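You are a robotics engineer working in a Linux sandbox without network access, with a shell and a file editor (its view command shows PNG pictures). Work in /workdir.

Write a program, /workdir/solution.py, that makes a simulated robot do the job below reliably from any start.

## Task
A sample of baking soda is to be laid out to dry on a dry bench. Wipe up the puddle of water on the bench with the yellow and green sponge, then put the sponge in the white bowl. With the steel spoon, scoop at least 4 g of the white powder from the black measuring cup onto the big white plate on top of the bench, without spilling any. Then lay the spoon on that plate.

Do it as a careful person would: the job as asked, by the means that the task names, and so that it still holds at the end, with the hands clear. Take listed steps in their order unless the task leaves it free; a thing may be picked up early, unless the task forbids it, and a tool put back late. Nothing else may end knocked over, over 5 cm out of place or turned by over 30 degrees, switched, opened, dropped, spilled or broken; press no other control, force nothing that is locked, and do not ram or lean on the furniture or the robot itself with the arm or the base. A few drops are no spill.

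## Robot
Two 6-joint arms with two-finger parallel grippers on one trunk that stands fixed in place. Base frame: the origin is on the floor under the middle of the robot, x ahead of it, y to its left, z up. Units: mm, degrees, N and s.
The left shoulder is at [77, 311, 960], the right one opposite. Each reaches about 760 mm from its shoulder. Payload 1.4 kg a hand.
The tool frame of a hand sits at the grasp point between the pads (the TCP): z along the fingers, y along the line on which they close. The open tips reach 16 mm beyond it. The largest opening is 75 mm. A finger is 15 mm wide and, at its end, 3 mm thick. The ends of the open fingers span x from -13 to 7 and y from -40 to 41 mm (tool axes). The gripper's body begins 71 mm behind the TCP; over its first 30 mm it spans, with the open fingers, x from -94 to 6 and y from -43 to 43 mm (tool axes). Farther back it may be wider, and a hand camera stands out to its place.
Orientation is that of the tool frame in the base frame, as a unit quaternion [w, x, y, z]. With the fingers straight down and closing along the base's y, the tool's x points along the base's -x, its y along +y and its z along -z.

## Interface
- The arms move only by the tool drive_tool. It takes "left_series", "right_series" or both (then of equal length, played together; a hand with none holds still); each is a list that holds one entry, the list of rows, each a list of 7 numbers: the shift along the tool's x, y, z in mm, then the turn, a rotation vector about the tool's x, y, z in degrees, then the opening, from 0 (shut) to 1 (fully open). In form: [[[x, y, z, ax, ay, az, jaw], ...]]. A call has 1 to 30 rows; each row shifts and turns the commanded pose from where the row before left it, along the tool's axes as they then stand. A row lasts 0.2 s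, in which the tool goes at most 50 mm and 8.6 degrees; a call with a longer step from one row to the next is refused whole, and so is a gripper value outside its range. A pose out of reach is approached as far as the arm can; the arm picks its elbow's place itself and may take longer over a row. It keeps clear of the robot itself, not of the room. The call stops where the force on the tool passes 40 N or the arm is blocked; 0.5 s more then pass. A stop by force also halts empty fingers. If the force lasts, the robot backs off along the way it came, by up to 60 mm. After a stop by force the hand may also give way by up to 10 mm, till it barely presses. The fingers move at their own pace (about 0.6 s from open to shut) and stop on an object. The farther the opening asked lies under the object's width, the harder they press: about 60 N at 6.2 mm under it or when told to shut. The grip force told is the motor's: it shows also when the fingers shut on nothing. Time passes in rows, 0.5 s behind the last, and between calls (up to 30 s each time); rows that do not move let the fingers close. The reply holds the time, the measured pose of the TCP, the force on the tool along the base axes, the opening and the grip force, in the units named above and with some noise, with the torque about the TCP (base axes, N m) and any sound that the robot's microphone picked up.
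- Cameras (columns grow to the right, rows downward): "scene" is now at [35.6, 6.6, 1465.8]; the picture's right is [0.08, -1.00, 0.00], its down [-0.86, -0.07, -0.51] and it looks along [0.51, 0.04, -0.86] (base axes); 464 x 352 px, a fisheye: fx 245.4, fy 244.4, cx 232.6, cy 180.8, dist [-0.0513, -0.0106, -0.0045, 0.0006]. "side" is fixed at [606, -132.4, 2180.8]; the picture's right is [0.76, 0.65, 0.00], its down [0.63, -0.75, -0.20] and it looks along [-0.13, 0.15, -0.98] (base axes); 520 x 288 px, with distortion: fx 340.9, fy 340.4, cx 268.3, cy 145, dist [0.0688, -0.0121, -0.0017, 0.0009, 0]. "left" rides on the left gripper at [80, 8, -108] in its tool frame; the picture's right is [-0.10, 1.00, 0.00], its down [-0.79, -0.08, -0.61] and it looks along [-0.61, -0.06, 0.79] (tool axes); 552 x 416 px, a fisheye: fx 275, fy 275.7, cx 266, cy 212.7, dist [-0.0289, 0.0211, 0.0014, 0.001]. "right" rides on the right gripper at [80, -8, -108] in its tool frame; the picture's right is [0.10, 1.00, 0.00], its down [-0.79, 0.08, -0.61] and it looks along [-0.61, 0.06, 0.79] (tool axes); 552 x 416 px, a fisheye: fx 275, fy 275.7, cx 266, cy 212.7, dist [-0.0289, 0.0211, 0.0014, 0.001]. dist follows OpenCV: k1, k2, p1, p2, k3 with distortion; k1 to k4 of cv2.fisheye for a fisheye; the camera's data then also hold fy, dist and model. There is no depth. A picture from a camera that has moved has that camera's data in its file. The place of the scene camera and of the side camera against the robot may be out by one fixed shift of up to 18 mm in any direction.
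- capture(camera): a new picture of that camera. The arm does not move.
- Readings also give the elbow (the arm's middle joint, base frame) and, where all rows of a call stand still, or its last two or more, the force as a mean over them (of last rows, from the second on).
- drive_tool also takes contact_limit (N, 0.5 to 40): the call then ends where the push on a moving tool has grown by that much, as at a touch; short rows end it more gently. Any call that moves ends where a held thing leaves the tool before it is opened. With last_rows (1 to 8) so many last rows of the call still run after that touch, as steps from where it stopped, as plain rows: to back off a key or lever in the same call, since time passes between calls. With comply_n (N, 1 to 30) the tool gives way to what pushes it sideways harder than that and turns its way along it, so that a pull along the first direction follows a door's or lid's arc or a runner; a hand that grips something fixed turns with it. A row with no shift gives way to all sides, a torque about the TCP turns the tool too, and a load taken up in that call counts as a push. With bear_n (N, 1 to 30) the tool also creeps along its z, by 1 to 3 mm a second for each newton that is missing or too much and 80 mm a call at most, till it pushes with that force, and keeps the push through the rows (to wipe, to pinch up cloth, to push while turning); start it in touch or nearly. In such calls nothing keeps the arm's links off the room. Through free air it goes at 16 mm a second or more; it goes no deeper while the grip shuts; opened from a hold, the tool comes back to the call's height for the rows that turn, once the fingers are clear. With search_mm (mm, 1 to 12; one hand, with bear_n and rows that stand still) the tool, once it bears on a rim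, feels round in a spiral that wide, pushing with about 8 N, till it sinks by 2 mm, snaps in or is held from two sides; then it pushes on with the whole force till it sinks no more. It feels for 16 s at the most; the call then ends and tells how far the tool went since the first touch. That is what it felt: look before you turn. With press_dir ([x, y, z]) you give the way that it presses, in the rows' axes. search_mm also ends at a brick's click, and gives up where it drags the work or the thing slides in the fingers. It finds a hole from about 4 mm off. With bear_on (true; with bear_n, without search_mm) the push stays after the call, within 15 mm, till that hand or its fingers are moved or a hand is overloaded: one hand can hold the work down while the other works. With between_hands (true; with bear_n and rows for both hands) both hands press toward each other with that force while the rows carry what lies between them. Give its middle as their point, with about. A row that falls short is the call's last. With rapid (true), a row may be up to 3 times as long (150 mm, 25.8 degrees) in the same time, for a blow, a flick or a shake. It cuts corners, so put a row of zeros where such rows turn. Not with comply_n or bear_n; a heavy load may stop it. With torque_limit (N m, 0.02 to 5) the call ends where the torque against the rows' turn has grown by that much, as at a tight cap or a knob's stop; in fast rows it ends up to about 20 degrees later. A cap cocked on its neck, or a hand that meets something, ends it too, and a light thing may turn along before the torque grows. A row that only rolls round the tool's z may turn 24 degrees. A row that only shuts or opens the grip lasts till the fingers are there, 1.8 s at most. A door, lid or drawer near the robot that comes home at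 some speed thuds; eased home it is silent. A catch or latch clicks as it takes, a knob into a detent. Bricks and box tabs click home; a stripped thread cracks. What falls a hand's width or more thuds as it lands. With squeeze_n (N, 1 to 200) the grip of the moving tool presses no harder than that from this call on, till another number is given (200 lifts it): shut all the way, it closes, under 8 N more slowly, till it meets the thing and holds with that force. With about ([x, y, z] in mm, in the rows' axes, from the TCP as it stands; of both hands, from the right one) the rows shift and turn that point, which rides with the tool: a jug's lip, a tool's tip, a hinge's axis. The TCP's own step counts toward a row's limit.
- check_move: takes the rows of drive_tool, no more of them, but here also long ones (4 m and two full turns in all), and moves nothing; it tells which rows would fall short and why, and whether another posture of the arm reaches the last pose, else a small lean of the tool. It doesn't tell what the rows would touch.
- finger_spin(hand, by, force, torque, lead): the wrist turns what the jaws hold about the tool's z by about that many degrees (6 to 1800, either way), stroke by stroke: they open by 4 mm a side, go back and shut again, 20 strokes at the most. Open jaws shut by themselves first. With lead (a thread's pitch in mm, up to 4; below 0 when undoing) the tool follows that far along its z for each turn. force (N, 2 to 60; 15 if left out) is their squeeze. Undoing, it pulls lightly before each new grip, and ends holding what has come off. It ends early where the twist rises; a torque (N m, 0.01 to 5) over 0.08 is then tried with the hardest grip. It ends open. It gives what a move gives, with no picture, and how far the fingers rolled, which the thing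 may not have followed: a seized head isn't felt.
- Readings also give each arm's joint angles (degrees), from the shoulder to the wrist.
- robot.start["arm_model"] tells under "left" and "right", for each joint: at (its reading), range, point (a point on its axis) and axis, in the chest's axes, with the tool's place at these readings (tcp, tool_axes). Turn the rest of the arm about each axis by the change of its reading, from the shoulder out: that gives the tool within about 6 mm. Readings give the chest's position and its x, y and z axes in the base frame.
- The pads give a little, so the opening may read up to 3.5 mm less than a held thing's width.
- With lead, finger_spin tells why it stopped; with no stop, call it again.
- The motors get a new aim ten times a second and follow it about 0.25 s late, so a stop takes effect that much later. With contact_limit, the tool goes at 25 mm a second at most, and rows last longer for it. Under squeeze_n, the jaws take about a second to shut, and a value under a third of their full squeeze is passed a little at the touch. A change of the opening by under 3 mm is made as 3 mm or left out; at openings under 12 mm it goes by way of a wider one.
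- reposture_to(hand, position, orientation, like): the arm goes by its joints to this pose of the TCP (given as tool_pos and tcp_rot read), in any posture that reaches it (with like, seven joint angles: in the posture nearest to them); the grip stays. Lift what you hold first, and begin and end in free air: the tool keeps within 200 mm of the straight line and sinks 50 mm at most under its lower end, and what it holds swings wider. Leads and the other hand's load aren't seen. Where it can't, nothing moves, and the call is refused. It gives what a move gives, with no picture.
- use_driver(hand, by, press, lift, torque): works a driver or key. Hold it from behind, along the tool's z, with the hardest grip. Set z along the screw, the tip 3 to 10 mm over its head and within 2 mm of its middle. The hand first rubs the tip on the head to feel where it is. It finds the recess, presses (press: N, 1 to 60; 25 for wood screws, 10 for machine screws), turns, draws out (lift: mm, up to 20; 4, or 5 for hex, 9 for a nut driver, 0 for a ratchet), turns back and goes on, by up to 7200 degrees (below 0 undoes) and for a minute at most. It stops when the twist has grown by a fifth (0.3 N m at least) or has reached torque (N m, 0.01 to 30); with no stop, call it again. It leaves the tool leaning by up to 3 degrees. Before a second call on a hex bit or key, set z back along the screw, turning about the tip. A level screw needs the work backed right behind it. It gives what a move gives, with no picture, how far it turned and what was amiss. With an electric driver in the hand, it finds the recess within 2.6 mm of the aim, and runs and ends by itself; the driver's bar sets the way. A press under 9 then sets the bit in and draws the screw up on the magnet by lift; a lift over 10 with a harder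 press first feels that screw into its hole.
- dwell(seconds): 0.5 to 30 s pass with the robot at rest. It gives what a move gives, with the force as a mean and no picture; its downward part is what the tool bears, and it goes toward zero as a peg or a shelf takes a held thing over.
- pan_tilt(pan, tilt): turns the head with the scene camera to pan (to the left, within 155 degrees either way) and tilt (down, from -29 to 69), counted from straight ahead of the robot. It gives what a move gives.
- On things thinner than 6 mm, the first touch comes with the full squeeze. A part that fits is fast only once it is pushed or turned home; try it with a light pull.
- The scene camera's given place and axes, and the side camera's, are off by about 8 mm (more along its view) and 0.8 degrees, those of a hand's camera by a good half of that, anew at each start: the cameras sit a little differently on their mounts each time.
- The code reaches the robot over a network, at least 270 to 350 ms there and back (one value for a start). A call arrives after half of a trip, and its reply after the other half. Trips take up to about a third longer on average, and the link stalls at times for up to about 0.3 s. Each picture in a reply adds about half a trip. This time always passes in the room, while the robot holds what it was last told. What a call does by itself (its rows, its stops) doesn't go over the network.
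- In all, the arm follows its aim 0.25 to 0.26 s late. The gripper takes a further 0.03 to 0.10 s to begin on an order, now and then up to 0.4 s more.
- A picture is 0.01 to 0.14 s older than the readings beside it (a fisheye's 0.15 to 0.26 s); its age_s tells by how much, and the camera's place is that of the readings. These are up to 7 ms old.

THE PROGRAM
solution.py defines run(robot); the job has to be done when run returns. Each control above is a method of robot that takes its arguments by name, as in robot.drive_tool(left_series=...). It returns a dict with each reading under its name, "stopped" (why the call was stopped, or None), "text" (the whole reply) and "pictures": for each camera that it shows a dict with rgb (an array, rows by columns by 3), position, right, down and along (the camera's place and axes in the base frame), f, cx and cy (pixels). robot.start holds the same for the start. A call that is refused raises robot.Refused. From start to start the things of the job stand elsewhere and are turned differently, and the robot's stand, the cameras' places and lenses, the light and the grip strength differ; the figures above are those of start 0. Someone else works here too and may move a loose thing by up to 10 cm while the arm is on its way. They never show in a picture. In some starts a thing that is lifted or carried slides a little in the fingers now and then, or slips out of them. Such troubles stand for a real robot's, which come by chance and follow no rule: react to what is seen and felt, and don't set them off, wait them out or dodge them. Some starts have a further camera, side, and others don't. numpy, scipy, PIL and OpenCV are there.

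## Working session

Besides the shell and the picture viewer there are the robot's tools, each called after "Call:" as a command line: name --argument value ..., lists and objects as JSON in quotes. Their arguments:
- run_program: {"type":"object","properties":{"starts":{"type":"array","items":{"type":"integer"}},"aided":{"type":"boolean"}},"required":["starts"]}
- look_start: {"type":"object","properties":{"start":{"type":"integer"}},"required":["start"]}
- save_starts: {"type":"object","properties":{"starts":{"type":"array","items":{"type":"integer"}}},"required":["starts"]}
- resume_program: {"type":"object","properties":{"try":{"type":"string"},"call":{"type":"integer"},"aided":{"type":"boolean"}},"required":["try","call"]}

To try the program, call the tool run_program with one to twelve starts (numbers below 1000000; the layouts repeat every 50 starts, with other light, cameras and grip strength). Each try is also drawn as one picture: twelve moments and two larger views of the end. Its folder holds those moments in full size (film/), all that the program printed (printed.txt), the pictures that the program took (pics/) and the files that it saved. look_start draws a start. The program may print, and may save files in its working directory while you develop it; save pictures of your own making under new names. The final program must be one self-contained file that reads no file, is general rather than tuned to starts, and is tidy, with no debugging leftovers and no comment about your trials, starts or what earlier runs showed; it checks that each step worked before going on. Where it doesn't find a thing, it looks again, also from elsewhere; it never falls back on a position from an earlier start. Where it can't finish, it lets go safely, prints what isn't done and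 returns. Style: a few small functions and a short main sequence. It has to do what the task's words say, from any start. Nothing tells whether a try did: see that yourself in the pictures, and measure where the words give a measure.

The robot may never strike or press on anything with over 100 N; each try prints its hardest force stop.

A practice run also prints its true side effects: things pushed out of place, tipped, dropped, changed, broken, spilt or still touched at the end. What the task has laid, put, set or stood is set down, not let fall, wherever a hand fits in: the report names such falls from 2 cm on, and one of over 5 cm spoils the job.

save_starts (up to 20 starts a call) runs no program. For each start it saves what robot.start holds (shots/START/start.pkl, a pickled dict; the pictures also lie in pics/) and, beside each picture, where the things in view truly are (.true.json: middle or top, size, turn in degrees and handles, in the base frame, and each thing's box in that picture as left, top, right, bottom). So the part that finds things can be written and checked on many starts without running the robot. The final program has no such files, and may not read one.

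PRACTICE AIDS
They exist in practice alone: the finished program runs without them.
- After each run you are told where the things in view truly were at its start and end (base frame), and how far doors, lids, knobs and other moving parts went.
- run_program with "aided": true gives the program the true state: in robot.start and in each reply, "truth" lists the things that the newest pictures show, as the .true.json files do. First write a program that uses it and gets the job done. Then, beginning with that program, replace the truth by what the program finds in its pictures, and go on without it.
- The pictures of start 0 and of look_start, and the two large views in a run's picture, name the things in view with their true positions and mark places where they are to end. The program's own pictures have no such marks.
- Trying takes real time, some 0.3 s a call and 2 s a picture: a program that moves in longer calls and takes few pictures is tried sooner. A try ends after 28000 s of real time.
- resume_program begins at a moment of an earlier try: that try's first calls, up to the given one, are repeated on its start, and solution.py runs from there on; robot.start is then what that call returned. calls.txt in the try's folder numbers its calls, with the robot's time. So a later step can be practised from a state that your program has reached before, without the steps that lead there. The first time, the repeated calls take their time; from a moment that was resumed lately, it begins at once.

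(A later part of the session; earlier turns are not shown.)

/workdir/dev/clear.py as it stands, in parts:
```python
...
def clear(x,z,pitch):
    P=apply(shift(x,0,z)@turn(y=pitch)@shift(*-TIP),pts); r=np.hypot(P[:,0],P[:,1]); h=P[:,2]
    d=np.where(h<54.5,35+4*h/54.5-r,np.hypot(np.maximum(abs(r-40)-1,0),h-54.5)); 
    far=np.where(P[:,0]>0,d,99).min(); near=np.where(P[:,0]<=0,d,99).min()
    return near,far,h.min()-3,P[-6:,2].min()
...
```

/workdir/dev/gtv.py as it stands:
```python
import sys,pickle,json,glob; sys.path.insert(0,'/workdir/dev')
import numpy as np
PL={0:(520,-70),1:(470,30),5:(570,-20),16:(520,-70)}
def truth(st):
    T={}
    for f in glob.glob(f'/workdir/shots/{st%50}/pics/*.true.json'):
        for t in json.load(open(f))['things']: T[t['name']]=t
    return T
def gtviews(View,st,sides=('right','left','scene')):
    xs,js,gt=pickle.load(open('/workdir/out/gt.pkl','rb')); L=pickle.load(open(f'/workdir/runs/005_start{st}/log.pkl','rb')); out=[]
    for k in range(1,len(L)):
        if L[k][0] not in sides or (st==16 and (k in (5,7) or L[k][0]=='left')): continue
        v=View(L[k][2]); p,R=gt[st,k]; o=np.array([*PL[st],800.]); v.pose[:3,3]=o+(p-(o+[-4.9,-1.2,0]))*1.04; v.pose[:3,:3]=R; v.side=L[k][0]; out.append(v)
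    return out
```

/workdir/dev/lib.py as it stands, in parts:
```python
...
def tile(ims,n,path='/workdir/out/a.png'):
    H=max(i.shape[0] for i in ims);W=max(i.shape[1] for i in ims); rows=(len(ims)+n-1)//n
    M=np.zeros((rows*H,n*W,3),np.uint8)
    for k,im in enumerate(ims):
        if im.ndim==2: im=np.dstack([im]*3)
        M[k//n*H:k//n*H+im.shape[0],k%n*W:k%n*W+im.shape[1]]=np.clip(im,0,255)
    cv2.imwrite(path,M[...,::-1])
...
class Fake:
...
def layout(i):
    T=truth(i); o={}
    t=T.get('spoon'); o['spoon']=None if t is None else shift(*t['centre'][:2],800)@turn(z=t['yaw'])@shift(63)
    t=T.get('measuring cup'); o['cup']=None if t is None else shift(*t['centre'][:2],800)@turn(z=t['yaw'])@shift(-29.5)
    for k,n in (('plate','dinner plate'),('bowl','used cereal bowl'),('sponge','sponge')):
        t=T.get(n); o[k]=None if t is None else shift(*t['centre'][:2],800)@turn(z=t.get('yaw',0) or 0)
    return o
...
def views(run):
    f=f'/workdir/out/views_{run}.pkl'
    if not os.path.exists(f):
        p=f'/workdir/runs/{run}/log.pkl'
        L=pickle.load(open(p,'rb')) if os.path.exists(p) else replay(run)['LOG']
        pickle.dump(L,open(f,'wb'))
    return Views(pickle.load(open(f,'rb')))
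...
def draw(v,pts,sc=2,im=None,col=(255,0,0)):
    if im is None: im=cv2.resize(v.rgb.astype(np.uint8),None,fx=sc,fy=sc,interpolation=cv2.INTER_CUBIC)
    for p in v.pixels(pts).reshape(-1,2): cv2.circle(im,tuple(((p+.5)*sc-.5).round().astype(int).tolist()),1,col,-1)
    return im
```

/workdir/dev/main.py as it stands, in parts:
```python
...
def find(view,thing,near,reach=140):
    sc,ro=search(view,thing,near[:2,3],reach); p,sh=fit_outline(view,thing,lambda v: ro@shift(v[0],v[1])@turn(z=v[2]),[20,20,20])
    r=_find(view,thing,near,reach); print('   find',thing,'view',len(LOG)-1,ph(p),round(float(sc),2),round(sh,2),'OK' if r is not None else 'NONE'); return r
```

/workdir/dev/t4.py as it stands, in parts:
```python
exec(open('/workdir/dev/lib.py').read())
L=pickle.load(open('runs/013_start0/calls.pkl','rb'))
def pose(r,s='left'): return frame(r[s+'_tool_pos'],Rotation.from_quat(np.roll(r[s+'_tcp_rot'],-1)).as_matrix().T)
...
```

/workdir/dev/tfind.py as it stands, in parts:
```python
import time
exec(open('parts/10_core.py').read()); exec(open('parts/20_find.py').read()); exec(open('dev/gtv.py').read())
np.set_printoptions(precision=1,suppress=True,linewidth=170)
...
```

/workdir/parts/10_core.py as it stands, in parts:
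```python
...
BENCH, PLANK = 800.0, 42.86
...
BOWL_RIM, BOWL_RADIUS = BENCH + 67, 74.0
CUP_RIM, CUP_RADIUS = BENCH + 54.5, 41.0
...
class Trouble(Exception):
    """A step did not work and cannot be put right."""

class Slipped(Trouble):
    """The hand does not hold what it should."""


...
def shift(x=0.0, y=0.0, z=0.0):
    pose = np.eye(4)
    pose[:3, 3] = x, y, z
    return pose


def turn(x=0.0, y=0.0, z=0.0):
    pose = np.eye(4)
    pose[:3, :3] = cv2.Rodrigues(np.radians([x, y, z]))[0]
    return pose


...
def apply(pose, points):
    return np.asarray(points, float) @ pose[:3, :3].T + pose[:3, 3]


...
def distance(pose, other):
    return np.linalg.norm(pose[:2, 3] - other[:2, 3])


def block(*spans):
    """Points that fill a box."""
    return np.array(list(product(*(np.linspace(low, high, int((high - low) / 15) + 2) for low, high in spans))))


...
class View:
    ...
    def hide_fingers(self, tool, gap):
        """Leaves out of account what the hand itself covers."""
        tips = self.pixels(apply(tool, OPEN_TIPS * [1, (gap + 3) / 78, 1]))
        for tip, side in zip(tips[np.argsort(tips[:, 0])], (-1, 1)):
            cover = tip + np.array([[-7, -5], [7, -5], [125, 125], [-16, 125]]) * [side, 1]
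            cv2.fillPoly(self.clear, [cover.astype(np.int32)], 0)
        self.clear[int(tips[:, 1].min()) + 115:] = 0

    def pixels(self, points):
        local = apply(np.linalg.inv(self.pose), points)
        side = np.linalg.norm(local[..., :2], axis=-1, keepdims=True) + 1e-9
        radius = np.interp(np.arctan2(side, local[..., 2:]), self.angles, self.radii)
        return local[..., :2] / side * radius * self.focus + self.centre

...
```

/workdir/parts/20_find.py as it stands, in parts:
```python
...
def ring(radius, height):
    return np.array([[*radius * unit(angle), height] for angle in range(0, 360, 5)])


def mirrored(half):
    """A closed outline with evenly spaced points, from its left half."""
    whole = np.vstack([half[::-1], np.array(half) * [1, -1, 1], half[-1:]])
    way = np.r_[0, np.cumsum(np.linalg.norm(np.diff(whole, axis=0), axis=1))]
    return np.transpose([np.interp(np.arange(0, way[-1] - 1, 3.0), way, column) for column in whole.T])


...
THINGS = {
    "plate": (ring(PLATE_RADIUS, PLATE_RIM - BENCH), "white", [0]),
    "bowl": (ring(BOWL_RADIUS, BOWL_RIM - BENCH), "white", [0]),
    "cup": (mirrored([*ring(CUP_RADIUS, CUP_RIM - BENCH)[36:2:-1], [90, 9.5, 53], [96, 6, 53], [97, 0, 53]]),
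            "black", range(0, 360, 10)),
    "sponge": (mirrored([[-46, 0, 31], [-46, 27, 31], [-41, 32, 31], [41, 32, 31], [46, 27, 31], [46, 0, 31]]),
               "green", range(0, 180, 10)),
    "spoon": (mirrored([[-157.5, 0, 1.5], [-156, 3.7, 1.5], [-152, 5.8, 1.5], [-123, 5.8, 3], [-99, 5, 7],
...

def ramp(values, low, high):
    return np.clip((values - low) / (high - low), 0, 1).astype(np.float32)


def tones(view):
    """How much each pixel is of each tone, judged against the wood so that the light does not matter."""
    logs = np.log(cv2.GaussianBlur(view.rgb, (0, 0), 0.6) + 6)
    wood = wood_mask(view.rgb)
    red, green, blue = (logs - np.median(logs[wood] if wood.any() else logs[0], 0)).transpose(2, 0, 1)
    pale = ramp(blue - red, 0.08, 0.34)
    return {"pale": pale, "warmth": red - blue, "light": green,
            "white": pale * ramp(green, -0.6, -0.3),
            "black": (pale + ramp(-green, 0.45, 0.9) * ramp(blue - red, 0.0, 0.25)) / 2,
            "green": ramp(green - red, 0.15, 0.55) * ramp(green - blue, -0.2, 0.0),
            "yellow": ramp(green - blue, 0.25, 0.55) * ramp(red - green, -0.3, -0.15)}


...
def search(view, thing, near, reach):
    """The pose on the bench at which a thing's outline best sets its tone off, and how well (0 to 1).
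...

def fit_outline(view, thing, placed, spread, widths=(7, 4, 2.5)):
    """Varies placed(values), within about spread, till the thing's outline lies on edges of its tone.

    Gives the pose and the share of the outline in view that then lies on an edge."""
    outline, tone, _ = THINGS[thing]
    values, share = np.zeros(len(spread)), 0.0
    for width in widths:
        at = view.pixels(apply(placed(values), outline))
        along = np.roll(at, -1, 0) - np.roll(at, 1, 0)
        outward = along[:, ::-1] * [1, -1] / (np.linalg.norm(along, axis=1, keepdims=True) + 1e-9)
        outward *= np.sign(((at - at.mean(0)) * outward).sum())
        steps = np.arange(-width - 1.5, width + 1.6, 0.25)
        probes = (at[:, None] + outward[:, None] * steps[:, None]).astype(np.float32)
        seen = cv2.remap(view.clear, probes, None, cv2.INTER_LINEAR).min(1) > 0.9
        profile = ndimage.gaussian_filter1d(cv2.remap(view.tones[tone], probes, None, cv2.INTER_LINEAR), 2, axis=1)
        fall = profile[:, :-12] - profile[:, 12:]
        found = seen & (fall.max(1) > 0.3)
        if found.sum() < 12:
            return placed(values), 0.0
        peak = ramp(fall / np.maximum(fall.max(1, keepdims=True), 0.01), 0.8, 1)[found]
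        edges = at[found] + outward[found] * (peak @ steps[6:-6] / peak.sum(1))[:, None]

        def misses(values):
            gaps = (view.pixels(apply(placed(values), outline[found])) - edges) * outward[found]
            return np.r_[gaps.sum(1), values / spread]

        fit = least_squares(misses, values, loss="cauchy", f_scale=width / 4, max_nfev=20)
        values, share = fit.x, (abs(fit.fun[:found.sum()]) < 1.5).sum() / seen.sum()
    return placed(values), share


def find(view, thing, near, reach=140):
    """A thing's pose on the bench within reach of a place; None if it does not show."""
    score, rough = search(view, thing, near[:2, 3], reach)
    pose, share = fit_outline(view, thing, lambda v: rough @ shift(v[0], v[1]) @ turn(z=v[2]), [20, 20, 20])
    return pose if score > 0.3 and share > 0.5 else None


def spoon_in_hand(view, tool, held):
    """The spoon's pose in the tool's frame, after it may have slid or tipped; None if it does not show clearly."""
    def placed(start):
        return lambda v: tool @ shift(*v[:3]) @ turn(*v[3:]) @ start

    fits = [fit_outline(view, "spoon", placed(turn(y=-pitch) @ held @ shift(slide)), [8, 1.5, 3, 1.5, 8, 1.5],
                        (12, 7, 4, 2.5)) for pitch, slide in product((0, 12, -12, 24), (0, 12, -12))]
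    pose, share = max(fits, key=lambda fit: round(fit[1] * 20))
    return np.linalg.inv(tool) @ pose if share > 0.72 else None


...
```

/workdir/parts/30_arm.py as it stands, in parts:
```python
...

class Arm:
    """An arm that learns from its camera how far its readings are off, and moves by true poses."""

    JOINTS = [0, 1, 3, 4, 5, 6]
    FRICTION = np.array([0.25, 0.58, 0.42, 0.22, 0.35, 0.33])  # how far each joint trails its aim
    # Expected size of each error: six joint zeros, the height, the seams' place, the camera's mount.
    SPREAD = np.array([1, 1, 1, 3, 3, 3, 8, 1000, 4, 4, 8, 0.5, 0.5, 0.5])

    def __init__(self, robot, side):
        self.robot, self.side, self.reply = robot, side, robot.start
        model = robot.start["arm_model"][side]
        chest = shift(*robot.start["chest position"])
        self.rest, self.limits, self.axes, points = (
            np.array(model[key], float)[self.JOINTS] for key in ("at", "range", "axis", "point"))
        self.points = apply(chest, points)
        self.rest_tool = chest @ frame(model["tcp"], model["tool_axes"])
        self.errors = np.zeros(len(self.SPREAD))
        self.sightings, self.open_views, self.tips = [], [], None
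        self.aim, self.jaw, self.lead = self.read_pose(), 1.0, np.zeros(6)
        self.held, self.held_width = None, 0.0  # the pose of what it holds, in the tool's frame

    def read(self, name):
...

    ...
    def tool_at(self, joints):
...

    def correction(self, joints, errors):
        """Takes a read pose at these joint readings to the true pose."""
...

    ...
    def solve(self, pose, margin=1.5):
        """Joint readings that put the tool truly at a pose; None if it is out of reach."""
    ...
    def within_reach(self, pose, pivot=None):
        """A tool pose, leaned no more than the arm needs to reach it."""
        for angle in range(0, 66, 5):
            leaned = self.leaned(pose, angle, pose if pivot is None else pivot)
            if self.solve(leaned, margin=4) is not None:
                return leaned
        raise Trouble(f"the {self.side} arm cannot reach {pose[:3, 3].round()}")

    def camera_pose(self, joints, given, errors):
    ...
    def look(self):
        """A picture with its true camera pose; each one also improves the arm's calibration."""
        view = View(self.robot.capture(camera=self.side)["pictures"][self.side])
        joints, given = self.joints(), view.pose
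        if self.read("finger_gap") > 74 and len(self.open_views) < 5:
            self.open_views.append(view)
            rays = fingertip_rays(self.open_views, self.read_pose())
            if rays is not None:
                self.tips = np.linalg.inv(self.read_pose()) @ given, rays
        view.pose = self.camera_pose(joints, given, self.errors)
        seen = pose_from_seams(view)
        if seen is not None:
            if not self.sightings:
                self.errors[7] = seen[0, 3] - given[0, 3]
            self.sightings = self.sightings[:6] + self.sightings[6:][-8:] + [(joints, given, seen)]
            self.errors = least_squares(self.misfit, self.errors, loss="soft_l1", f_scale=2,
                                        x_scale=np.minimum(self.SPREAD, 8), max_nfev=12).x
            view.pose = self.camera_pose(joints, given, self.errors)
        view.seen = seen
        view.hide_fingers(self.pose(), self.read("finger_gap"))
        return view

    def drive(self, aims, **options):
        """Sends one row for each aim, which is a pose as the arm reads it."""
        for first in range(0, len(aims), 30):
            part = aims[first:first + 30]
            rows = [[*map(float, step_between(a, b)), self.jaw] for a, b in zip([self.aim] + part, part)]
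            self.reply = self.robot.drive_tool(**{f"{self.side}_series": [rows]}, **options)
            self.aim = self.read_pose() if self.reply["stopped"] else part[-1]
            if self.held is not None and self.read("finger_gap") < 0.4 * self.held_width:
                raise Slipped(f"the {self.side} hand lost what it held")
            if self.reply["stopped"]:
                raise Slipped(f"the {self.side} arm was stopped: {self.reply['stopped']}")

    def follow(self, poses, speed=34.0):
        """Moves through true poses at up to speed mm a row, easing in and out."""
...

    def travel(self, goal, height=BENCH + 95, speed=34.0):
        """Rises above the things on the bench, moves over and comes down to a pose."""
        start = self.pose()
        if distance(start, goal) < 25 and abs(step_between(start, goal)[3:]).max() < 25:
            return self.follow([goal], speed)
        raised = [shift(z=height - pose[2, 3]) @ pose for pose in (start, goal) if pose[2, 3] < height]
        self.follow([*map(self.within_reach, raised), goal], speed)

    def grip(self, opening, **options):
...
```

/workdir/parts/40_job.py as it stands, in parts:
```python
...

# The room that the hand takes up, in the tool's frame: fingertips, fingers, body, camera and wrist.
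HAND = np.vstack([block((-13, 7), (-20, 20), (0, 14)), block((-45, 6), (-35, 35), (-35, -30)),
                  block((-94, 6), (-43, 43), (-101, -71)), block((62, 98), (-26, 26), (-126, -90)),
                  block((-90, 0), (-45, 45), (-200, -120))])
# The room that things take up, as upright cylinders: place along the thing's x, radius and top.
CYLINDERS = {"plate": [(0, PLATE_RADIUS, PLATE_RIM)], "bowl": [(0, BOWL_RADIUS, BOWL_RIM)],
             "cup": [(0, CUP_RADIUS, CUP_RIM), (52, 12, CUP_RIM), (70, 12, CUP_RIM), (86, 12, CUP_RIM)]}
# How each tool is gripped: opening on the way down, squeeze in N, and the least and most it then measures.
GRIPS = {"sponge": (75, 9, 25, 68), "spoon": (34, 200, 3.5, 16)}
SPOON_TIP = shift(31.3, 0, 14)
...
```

View /workdir/out/a.png

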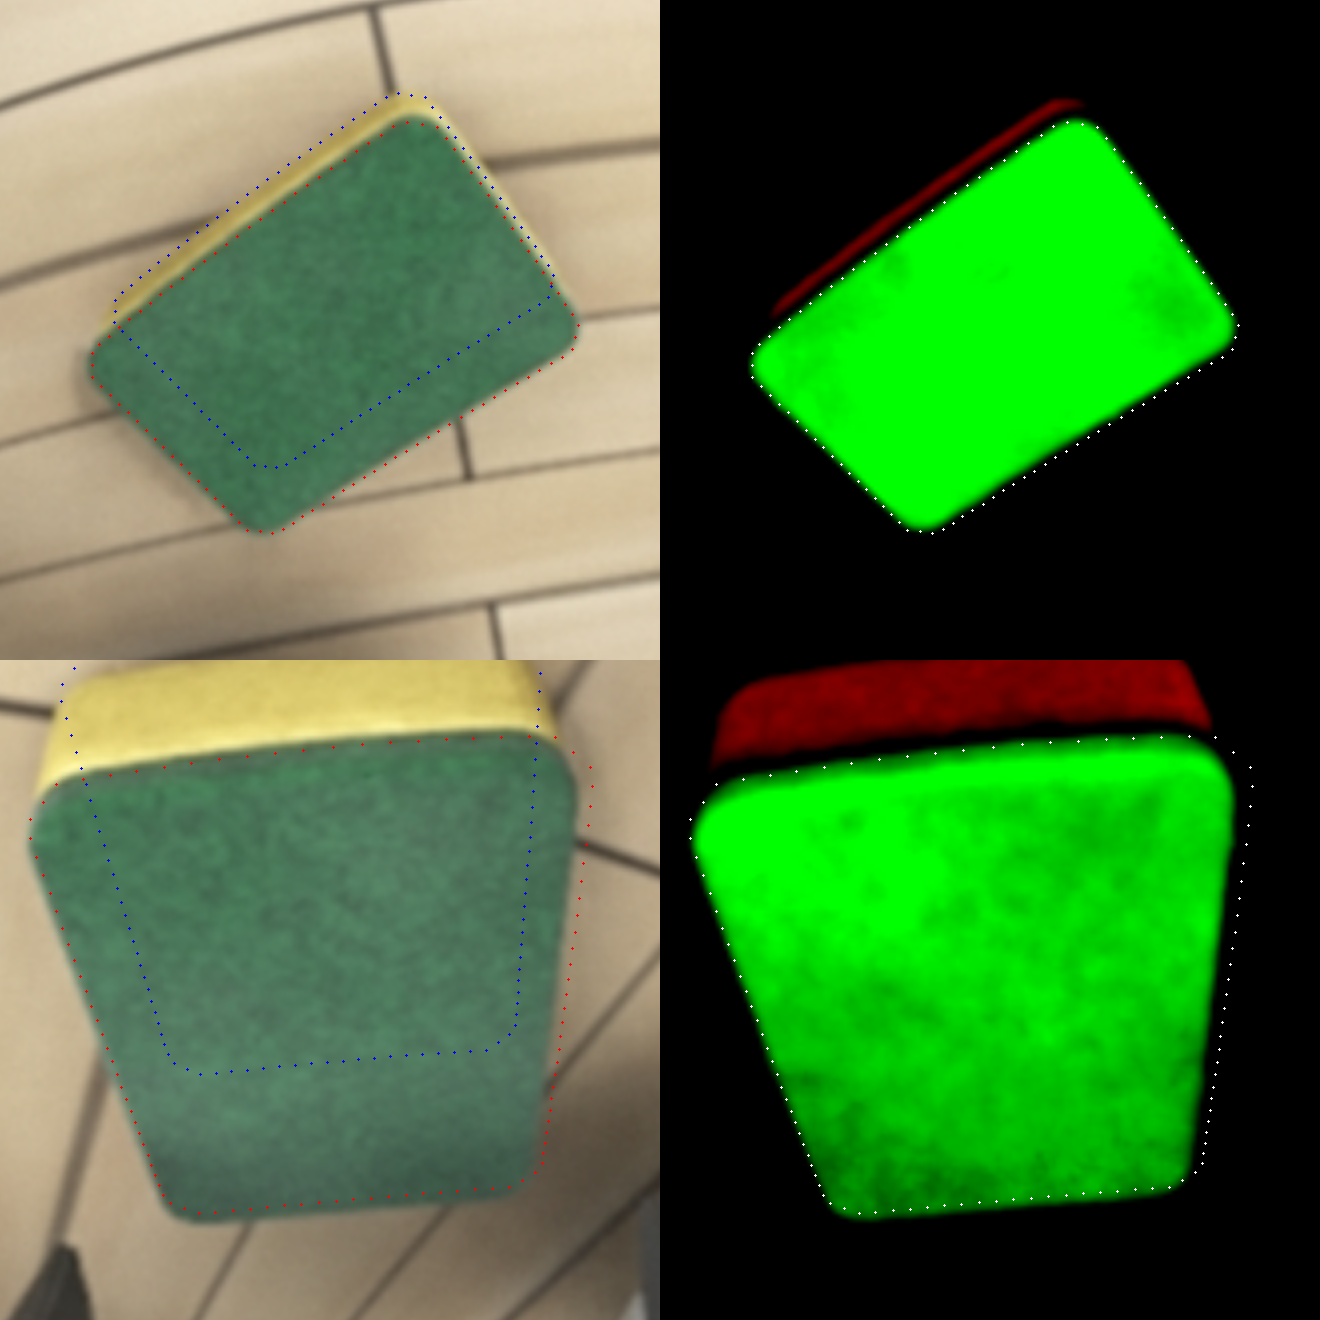

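```bash
cd /workdir && python - <<'E'
import re
p='parts/20_find.py'; s=open(p).read()
s=s.replace('''    "sponge": (mirrored([[-46, 0, 31], [-46, 27, 31], [-41, 32, 31], [41, 32, 31], [46, 27, 31], [46, 0, 31]]),
               "green", range(0, 180, 10)),''','''    "sponge": (mirrored([[-46, 0, 31], [-46, 26, 31], [-41, 31, 31], [41, 31, 31], [46, 26, 31], [46, 0, 31]]),
               "green", range(0, 180, 10)),''')
s=s.replace('''

def ramp(values''','''# The outer walls that show from the side: radius and height, from the rim down.
WALLS = {"bowl": [(BOWL_RADIUS, 67), (71, 50), (63, 32), (50, 16), (36, 0)], "cup": [(CUP_RADIUS, 54.5), (35, 2)]}


def ramp(values''',1)
s=s.replace('ramp(green - red, 0.15, 0.55)','ramp(green - red, 0.12, 0.45)')
s=s.replace('''    outline, tone, _ = THINGS[thing]
    values, share = np.zeros(len(spread)), 0.0
    for width in widths:
        at = view.pixels(apply(placed(values), outline))
        along = np.roll(at, -1, 0) - np.roll(at, 1, 0)
        outward = along[:, ::-1] * [1, -1] / (np.linalg.norm(along, axis=1, keepdims=True) + 1e-9)
        outward *= np.sign(((at - at.mean(0)) * outward).sum())
''','''    rim, tone, _ = THINGS[thing]
    levels, radii = [rim], np.linalg.norm(rim[:, :2], axis=1, keepdims=True)
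    for radius, height in WALLS.get(thing, []):
        levels.append(np.where(radii < radii.min() + 1, rim / radii * [radius, radius, 0] + [0, 0, height], rim))
    values, share = np.zeros(len(spread)), 0.0
    for width in widths:
        at = view.pixels(apply(placed(values), levels))
        along = np.roll(at[0], -1, 0) - np.roll(at[0], 1, 0)
        outward = along[:, ::-1] * [1, -1] / (np.linalg.norm(along, axis=1, keepdims=True) + 1e-9)
        outward *= np.sign(((at[0] - at[0].mean(0)) * outward).sum())
        outermost = (at * outward).sum(-1).argmax(0), np.arange(len(rim))
        at, outline = at[outermost], np.array(levels)[outermost]
''')
s=s.replace("def fit_outline(view, thing, placed, spread, widths=(7, 4, 2.5)):","def fit_outline(view, thing, placed, spread, widths=(12, 7, 4, 2.5)):")
s=s.replace("values, share = fit.x, (abs(fit.fun[:found.sum()]) < 1.5).sum() / seen.sum()","values, share = fit.x, (abs(fit.fun[:found.sum()]) < 2).sum() / max(seen.sum(), 0.4 * len(rim))")
open(p,'w').write(s)
E
cat > dev/t5.py <<'E'
exec(open('/workdir/dev/lib.py').read())
import re
for run in sorted(os.listdir('runs')):
    try: V=views(run)
    except Exception as e: print(run,'no views',repr(e)[:80]); continue
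    print(run,len(V),[ (d['side'][0]) for d in V.L].count('l'))
E
python dev/t5.py 2>&1 | tail -20; python - <<'E'
import sys; sys.path.insert(0,'/workdir/dev')
from gtv import truth
import collections
for n in ('sponge','measuring cup','used cereal bowl','dinner plate','spoon'):
    print(n,collections.Counter(tuple(round(x) for x in truth(i)[n]['size']) for i in range(50) if n in truth(i)).most_common(4))
print(truth(0).keys()); print(truth(0)['sponge'])
E
```

```text
Traceback (most recent call last):
  File "/workdir/dev/t5.py", line 6, in <module>
    print(run,len(V),[ (d['side'][0]) for d in V.L].count('l'))
                        ~^^^^^^^^
KeyError: 'side'Traceback (most recent call last):
  File "<stdin>", line 5, in <module>
    self.update(iterable, **kwds)
    ~~~~~~~~~~~^^^^^^^^^^^^^^^^^^
    _count_elements(self, iterable)
    ~~~~~~~~~~~~~~~^^^^^^^^^^^^^^^^
  File "<stdin>", line 5, in <genexpr>
KeyError: 'size'
```

```bash
cd /workdir && cat dev/gtv.py | head -30; python - <<'E'
import sys; sys.path.insert(0,'/workdir/dev')
from gtv import truth
for k,v in truth(0).items(): print(k,v)
E
ls out/*.pkl; cat > dev/t5.py <<'E'
exec(open('/workdir/dev/lib.py').read())
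def test(run,lay,ks=None):
    V=views(run); o=layout(lay)
    for k in ks or range(len(V)):
        v=V[k]
        for th in ('plate','bowl','sponge','cup'):
            c=v.pixels(apply(o[th],[0,0,30]))
            if not (60<c[0]<490 and 30<c[1]<260) or np.linalg.norm(o[th][:3,3]-v.pose[:3,3])>380: continue
            sc,ro=search(v,th,o[th][:2,3],140); p,sh=fit_outline(v,th,lambda x: ro@shift(x[0],x[1])@turn(z=x[2]),[20,20,20])
            print(run,k,v.side,th,'rough',ro[:2,3]-o[th][:2,3],'fit',p[:2,3]-o[th][:2,3],round(float(sc),2),round(float(sh),2),'obl',round(np.degrees(np.arctan2(distance(v.pose,o[th]),v.pose[2,3]-840))))
test('013_start0',0,range(2,8)); test('012_start1',1)
E
python dev/t5.py
```

```text
import sys,pickle,json,glob; sys.path.insert(0,'/workdir/dev')
import numpy as np
PL={0:(520,-70),1:(470,30),5:(570,-20),16:(520,-70)}
def truth(st):
    T={}
    for f in glob.glob(f'/workdir/shots/{st%50}/pics/*.true.json'):
        for t in json.load(open(f))['things']: T[t['name']]=t
    return T
def gtviews(View,st,sides=('right','left','scene')):
    xs,js,gt=pickle.load(open('/workdir/out/gt.pkl','rb')); L=pickle.load(open(f'/workdir/runs/005_start{st}/log.pkl','rb')); out=[]
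    for k in range(1,len(L)):
        if L[k][0] not in sides or (st==16 and (k in (5,7) or L[k][0]=='left')): continue
        v=View(L[k][2]); p,R=gt[st,k]; o=np.array([*PL[st],800.]); v.pose[:3,3]=o+(p-(o+[-4.9,-1.2,0]))*1.04; v.pose[:3,:3]=R; v.side=L[k][0]; out.append(v)
    return out
sponge {'name': 'sponge', 'centre': [492.0, 246.0, 816.0], 'corners': [[538.0, 217.0, 803.0], [501.0, 299.0, 803.0], [446.0, 274.0, 803.0], [483.0, 193.0, 817.0]], 'top_z': 832.0, 'box': [114, 232, 162, 277]}
used cereal bowl {'name': 'used cereal bowl', 'centre': [648.0, 190.0, 834.0], 'size': [150.0, 148.0, 68.0], 'yaw': -105.0, 'tilt': 0, 'foot_top_z': [800.0, 868.0], 'box': [110, 317, 128, 336]}
spoon {'name': 'spoon', 'centre': [330.0, -150.0, 809.0], 'size': [189.0, 39.0, 18.0], 'yaw': -90.0, 'tilt': 0, 'foot_top_z': [800.0, 818.0], 'handles': [[330.0, -124.0, 808.0]], 'box': [-41, 185, 2, 205]}
measuring cup {'name': 'measuring cup', 'centre': [515.0, -290.0, 828.0], 'size': [140.0, 81.0, 55.0], 'yaw': -31.0, 'tilt': 0, 'foot_top_z': [800.0, 855.0], 'handles': [[554.0, -313.0, 852.0]], 'box': [-32, 234, 4, 285]}
dinner plate {'name': 'dinner plate', 'centre': [520.0, -70.0, 812.0], 'size': [270.0, 266.0, 25.0], 'yaw': -90.0, 'tilt': 0, 'foot_top_z': [800.0, 825.0], 'box': [-9, 219, 86, 307]}
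cutlery basket {'name': 'cutlery basket', 'centre': [446.0, 746.0, 833.0], 'size': [91.0, 210.0, 182.0], 'yaw': 0.0, 'tilt': 0, 'foot_top_z': [741.0, 924.0], 'handles': [[446.0, 746.0, 917.0]], 'box': [379, 175, 510, 292]}
out/gt.pkl
out/study.pkl
out/views_004_start0.pkl
out/views_010_start1.pkl
out/views_011_start1.pkl
out/views_013_start0.pkl
013_start0 2 left plate rough [  0. -10.] fit [-2.3 -7.9] 0.79 0.98 obl 43
013_start0 3 left bowl rough [-2. -4.] fit [ 0.1 -2.8] 0.65 0.92 obl 47
013_start0 4 left sponge rough [-6. -8.] fit [-7.2 -6.8] 0.9 1.0 obl 38
013_start0 5 left bowl rough [-4. -2.] fit [-2.2 -2.1] 0.52 0.84 obl 52
013_start0 5 left sponge rough [-4. -4.] fit [-4.4 -2.9] 0.89 1.0 obl 26
013_start0 6 left bowl rough [-2. -4.] fit [-0.8 -4.4] 0.53 0.64 obl 70
013_start0 6 left sponge rough [-4. -2.] fit [-3.8 -0.4] 0.83 0.99 obl 51
013_start0 7 left sponge rough [-30.  -6.] fit [-31.3  -7.2] 0.5 0.46 obl 39
012_start1 1 right cup rough [-14.  -2.] fit [-14.   -2.2] 0.69 0.81 obl 20
012_start1 2 right plate rough [-10.   2.] fit [-11.5   1.9] 0.85 1.0 obl 51
012_start1 2 right cup rough [-12.   2.] fit [-12.6   1.4] 0.65 0.64 obl 38
012_start1 5 right plate rough [-10.   2.] fit [-10.9   1.6] 0.89 1.0 obl 55
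012_start1 6 right cup rough [-14.  -2.] fit [-15.   -3.3] 0.57 0.76 obl 27
012_start1 7 right cup rough [-14.  -2.] fit [-14.3  -2.4] 0.67 0.81 obl 25
012_start1 8 right cup rough [-14.   0.] fit [-14.2  -2. ] 0.52 0.64 obl 30
012_start1 9 right cup rough [-14.   0.] fit [-14.   -2.4] 0.49 0.59 obl 34
012_start1 10 right plate rough [-12.   4.] fit [-13.7   1.6] 0.77 0.62 obl 27
012_start1 11 left plate rough [ 40. -14.] fit [ 39.1 -12.6] 0.75 1.0 obl 74
012_start1 11 left bowl rough [-26.  -4.] fit [ 41.4 -12.2] 0.2 0.29 obl 77
012_start1 11 left sponge rough [ 28. -12.] fit [ 28.3 -11.2] 0.44 0.6 obl 65
012_start1 12 right plate rough [-14.   2.] fit [-14.1   1. ] 0.88 0.69 obl 23
012_start1 13 left plate rough [58.  2.] fit [57.2  2.7] 0.72 0.96 obl 74
012_start1 13 left bowl rough [-8. 12.] fit [60.1  2.4] 0.19 0.28 obl 76
012_start1 13 left sponge rough [48.  4.] fit [46.4  4. ] 0.45 0.54 obl 62
012_start1 14 right plate rough [-14.   0.] fit [-14.6   0.3] 0.89 0.78 obl 15
012_start1 15 left plate rough [58.  2.] fit [57.3  3. ] 0.72 0.96 obl 74
012_start1 15 left bowl rough [-8. 12.] fit [60.6  2.5] 0.19 0.28 obl 76
012_start1 15 left sponge rough [48.  4.] fit [46.6  4.2] 0.45 0.5 obl 62
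012_start1 16 right plate rough [-14.   0.] fit [-15.1  -0.2] 0.9 0.74 obl 6
012_start1 17 left plate rough [58.  2.] fit [57.4  3.1] 0.73 0.99 obl 74
012_start1 17 left bowl rough [-8. 12.] fit [89.3 -6.8] 0.2 0.19 obl 76
012_start1 17 left sponge rough [48.  4.] fit [46.7  4.4] 0.45 0.51 obl 62
012_start1 18 right plate rough [-14.   0.] fit [-14.8   0.2] 0.91 0.83 obl 6
012_start1 19 right plate rough [-2.  2.] fit [-3.2  1.4] 0.86 0.66 obl 12
012_start1 19 right cup rough [-8.  4.] fit [-8.  4.] 0.64 0.0 obl 53
012_start1 20 left plate rough [58.  4.] fit [56.9  3.8] 0.73 0.97 obl 74
012_start1 20 left bowl rough [-10.  12.] fit [59.3  3.3] 0.19 0.25 obl 76
012_start1 20 left sponge rough [46.  4.] fit [46.   4.8] 0.44 0.57 obl 63
012_start1 21 right plate rough [-8.  2.] fit [-6.6  2.2] 0.87 0.72 obl 18
012_start1 21 right cup rough [-12.   6.] fit [-12.2   3.1] 0.66 0.68 obl 58
012_start1 22 left plate rough [58.  4.] fit [56.9  3.9] 0.73 0.96 obl 74
012_start1 22 left bowl rough [-8. 14.] fit [59.4  3.6] 0.19 0.28 obl 77
012_start1 22 left sponge rough [46.  4.] fit [46.1  4.9] 0.44 0.52 obl 63
012_start1 23 right plate rough [-8.  0.] fit [-7.  1.] 0.85 0.79 obl 29
012_start1 23 right cup rough [-14.   4.] fit [-12.4   2.4] 0.65 0.68 obl 62
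012_start1 24 left plate rough [58.  4.] fit [57.1  3.6] 0.72 0.96 obl 74
012_start1 24 left bowl rough [-10.  12.] fit [86.3 -6.5] 0.19 0.18 obl 76
012_start1 24 left sponge rough [46.  4.] fit [46.3  4.7] 0.44 0.52 obl 63
012_start1 25 right plate rough [-6. -2.] fit [-8.8 -2. ] 0.81 0.74 obl 36
012_start1 25 right cup rough [-12.   2.] fit [-11.5  -0.9] 0.62 0.65 obl 65
012_start1 26 left plate rough [58.  4.] fit [57.1  3.7] 0.72 0.94 obl 74
012_start1 26 left bowl rough [-10.  12.] fit [59.4  3. ] 0.19 0.26 obl 77
012_start1 26 left sponge rough [46.  4.] fit [46.2  4.8] 0.43 0.52 obl 63
012_start1 27 right plate rough [-8. -2.] fit [-10.2  -2.8] 0.81 0.77 obl 48
012_start1 27 right cup rough [-14.   2.] fit [-13.1  -0.3] 0.63 0.65 obl 70
012_start1 28 left plate rough [58.  4.] fit [57.4  3.6] 0.71 0.96 obl 74
012_start1 28 left bowl rough [-14.  10.] fit [-46.6   7.8] 0.2 0.0 obl 77
012_start1 28 left sponge rough [46.  4.] fit [46.3  4.7] 0.44 0.51 obl 63
012_start1 29 right plate rough [-10.  -2.] fit [-11.9  -2.6] 0.81 0.88 obl 55
012_start1 29 right cup rough [-16.   2.] fit [-15.6   2.3] 0.64 0.61 obl 73
012_start1 30 left plate rough [58.  4.] fit [57.4  3.6] 0.73 0.94 obl 74
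012_start1 30 left bowl rough [-10.  12.] fit [59.9  3.2] 0.19 0.29 obl 77
012_start1 30 left sponge rough [46.  4.] fit [46.4  4.8] 0.43 0.5 obl 63replay ended: Trouble('the right arm cannot reach [433.  34. 927.]')
```

```bash
cd /workdir && cat > dev/t6.py <<'E'
exec(open('/workdir/dev/lib.py').read())
V=views('012_start1'); o=layout(1); ims=[]
for k in (1,2,7,25):
    v=V[k]; P=find(v,'cup',o['cup']); r=THINGS['cup'][0]
    im=draw(v,apply(P,r),3); im=draw(v,apply(P,ring(35,2)),3,im,(0,0,255))
    m=(v.pixels(apply(P,[20,0,35]))*3).astype(int); x0=np.clip(m[0]-240,0,552*3-480);y0=np.clip(m[1]-220,0,416*3-440)
    ims.append(im[y0:y0+440,x0:x0+480])
    t=cv2.resize(np.dstack([v.tones['black']]*3)*255*(.5+.5*v.clear[...,None]),None,fx=3,fy=3).astype(np.uint8)
    t=draw(v,apply(P,r),3,t); ims.append(t[y0:y0+440,x0:x0+480])
tile(ims[::2]+ims[1::2],4); im=cv2.imread('out/a.png'); cv2.imwrite('out/a.png',cv2.resize(im,None,fx=.75,fy=.75,interpolation=cv2.INTER_AREA))
E
python dev/t6.py
```

```text
(no output)
```

View /workdir/out/a.png

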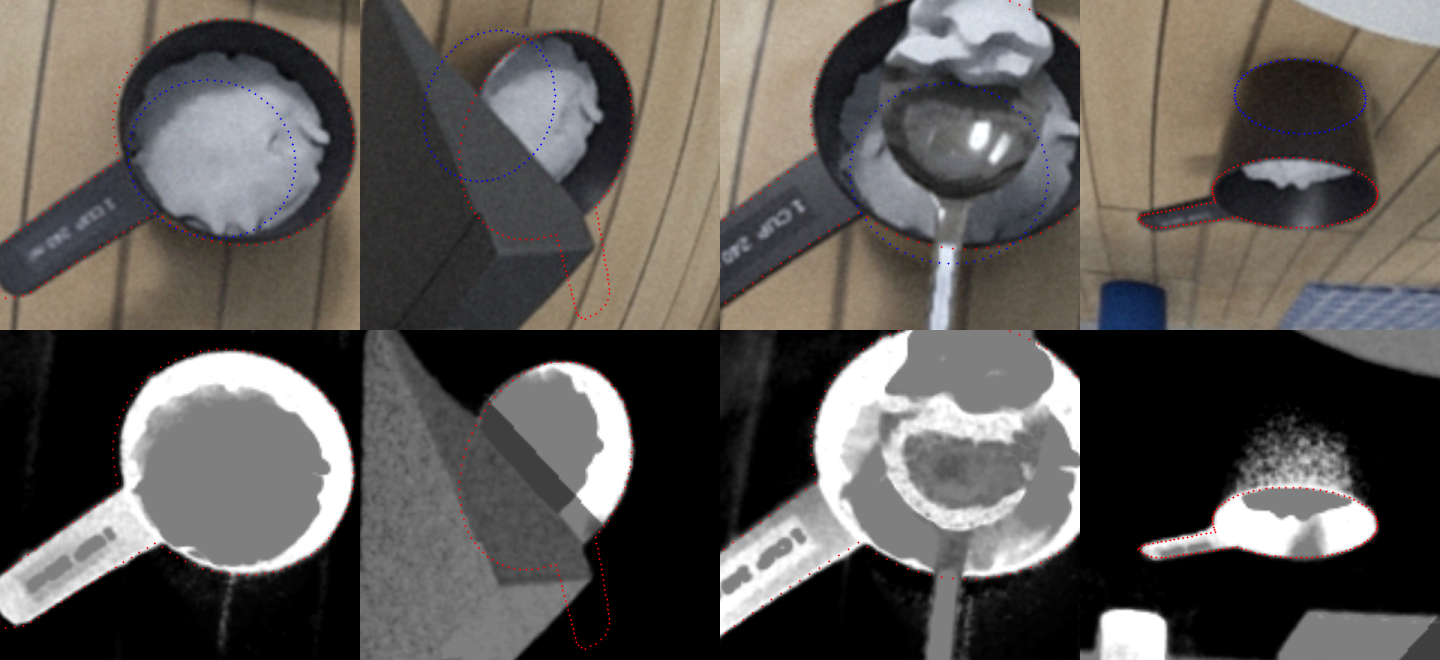

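```bash
cd /workdir && python - <<'E'
p='parts/20_find.py'; s=open(p).read()
s=s.replace('''# The outer walls that show from the side: radius and height, from the rim down.
WALLS = {"bowl": [(BOWL_RADIUS, 67), (71, 50), (63, 32), (50, 16), (36, 0)], "cup": [(CUP_RADIUS, 54.5), (35, 2)]}
''','''# Outlines lower down that have the same tone, and so widen a thing that is seen from the side.
WALLS = {"bowl": [ring(71, 50), ring(63, 32), ring(50, 16), ring(36, 0)]}
''')
s=s.replace('''    levels, radii = [rim], np.linalg.norm(rim[:, :2], axis=1, keepdims=True)
    for radius, height in WALLS.get(thing, []):
        levels.append(np.where(radii < radii.min() + 1, rim / radii * [radius, radius, 0] + [0, 0, height], rim))
''','''    levels = np.array([rim, *WALLS.get(thing, [])])
''').replace("np.array(levels)[outermost]","levels[outermost]")
s=s.replace('''    score, rough = search(view, thing, near[:2, 3], reach)
    pose, share = fit_outline(view, thing, lambda v: rough @ shift(v[0], v[1]) @ turn(z=v[2]), [20, 20, 20])
    return pose if score > 0.3 and share > 0.5 else None
''','''    score, rough = search(view, thing, near[:2, 3], reach)
    pose, share = fit_outline(view, thing, lambda v: rough @ shift(v[0], v[1]) @ turn(z=v[2]), [20, 20, 20])
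    return pose if score > 0.25 and share > 0.55 else None
''')
s=s.replace('''[8, 1.5, 3, 1.5, 8, 1.5],
                        (12, 7, 4, 2.5)) for pitch, slide in product((0, 12, -12, 24), (0, 12, -12))]''','''[8, 1.5, 3, 1.5, 8, 1.5])
            for pitch, slide in product((0, 12, -12, 24), (0, 12, -12))]''')
s=s.replace("def fit_outline(view, thing, placed, spread, widths=(12, 7, 4, 2.5)):","def fit_outline(view, thing, placed, spread):").replace("for width in widths:","for width in (12, 7, 4, 2.5):")
open(p,'w').write(s)

p='parts/10_core.py'; s=open(p).read()
s=s.replace('''class Slipped(Trouble):''','''class Slipped(Exception):''')
s=s.replace('''    def pixels(self, points):''','''    def hide(self, points):
        cv2.fillConvexPoly(self.clear, cv2.convexHull(self.pixels(points).astype(np.int32)), 0)

    def pixels(self, points):''')
open(p,'w').write(s)

p='parts/30_arm.py'; s=open(p).read()
s=s.replace('''class Arm:''','''# The room that the hand takes up, in the tool's frame: fingertips, fingers, body, camera and wrist.
HAND = np.vstack([block((-13, 7), (-20, 20), (0, 14)), block((-45, 6), (-35, 35), (-35, -30)),
                  block((-94, 6), (-43, 43), (-101, -71)), block((62, 98), (-26, 26), (-126, -90)),
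                  block((-90, 0), (-45, 45), (-200, -120))])
LOADS = {"sponge": block((-48, 48), (-33, 33), (0, 31)), "spoon": THINGS["spoon"][0] - [0, 0, 6]}
OVERHEAD = BOWL_RIM + 20


class Arm:''')
s=s.replace('''        self.held, self.held_width = None, 0.0  # the pose of what it holds, in the tool's frame
''','''        self.load, self.load_width, self.held = None, 0.0, np.eye(4)  # held: the load's pose in the tool's frame
''')
s=s.replace('''            if self.solve(leaned, margin=4) is not None:
                return leaned
        raise Trouble(f"the {self.side} arm cannot reach {pose[:3, 3].round()}")
''','''            if self.solve(leaned, margin=2) is not None:
                return leaned
        raise Trouble(f"the {self.side} arm cannot reach {pose[:3, 3].round()}")

    def raised(self, pose, height=OVERHEAD):
        """A tool pose within reach, lifted till nothing of the hand or its load is under a height."""
        room = np.vstack([HAND, apply(self.held, LOADS[self.load])]) if self.load else HAND
        for _ in range(2):
            pose = self.within_reach(shift(z=max(height - apply(pose, room)[:, 2].min(), 0)) @ pose)
        return pose
''')
s=s.replace('''        view.hide_fingers(self.pose(), self.read("finger_gap"))
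''','''        view.hide_fingers(self.pose(), self.read("finger_gap"))
        if self.load == "sponge":
            view.hide(apply(self.pose() @ self.held, LOADS["sponge"]))
''')
s=s.replace('''            if self.held is not None and self.read("finger_gap") < 0.4 * self.held_width:
                raise Slipped(f"the {self.side} hand lost what it held")''','''            if self.load and self.read("finger_gap") < 0.4 * self.load_width:
                raise Slipped(f"the {self.load} slipped out of the fingers")''')
s=s.replace('''    def travel(self, goal, height=BENCH + 95, speed=34.0):''','''    def travel(self, goal, height=OVERHEAD, speed=34.0):''')
s=s.replace('''        raised = [shift(z=height - pose[2, 3]) @ pose for pose in (start, goal) if pose[2, 3] < height]
        self.follow([*map(self.within_reach, raised), goal], speed)
''','''        ends = [self.solve(self.raised(pose, height)) for pose in (start, goal)]
        way = [self.correction(joints, self.errors) @ self.tool_at(joints) for joints in np.linspace(*ends, 5)]
        self.follow([self.raised(pose, height) for pose in way] + [goal], speed)
''')
open(p,'w').write(s)
E
python - <<'E'
exec(open('/workdir/dev/lib.py').read())
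for s in ('left','right'):
    a=Arm(Fake(0),s); print(a.limits.T, a.points.round())
E
```

```text
[[-148.  -88.    2.  -88.    2. -118.]
 [ 173.  118.  175.   88.  178.  118.]] [[  60.  300.  919.]
 [  77.  311.  960.]
 [  95.  324. 1223.]
 [ 304.  466. 1235.]
 [ 337.  488. 1161.]
 [ 304.  466. 1125.]]
[[-148.  -88.    2.  -88.    2. -118.]
 [ 173.  118.  175.   88.  178.  118.]] [[  60. -300.  919.]
 [  75. -287.  960.]
 [ 107. -260. 1221.]
 [ 298. -100. 1259.]
 [ 328.  -74. 1185.]
 [ 298. -100. 1150.]]
```

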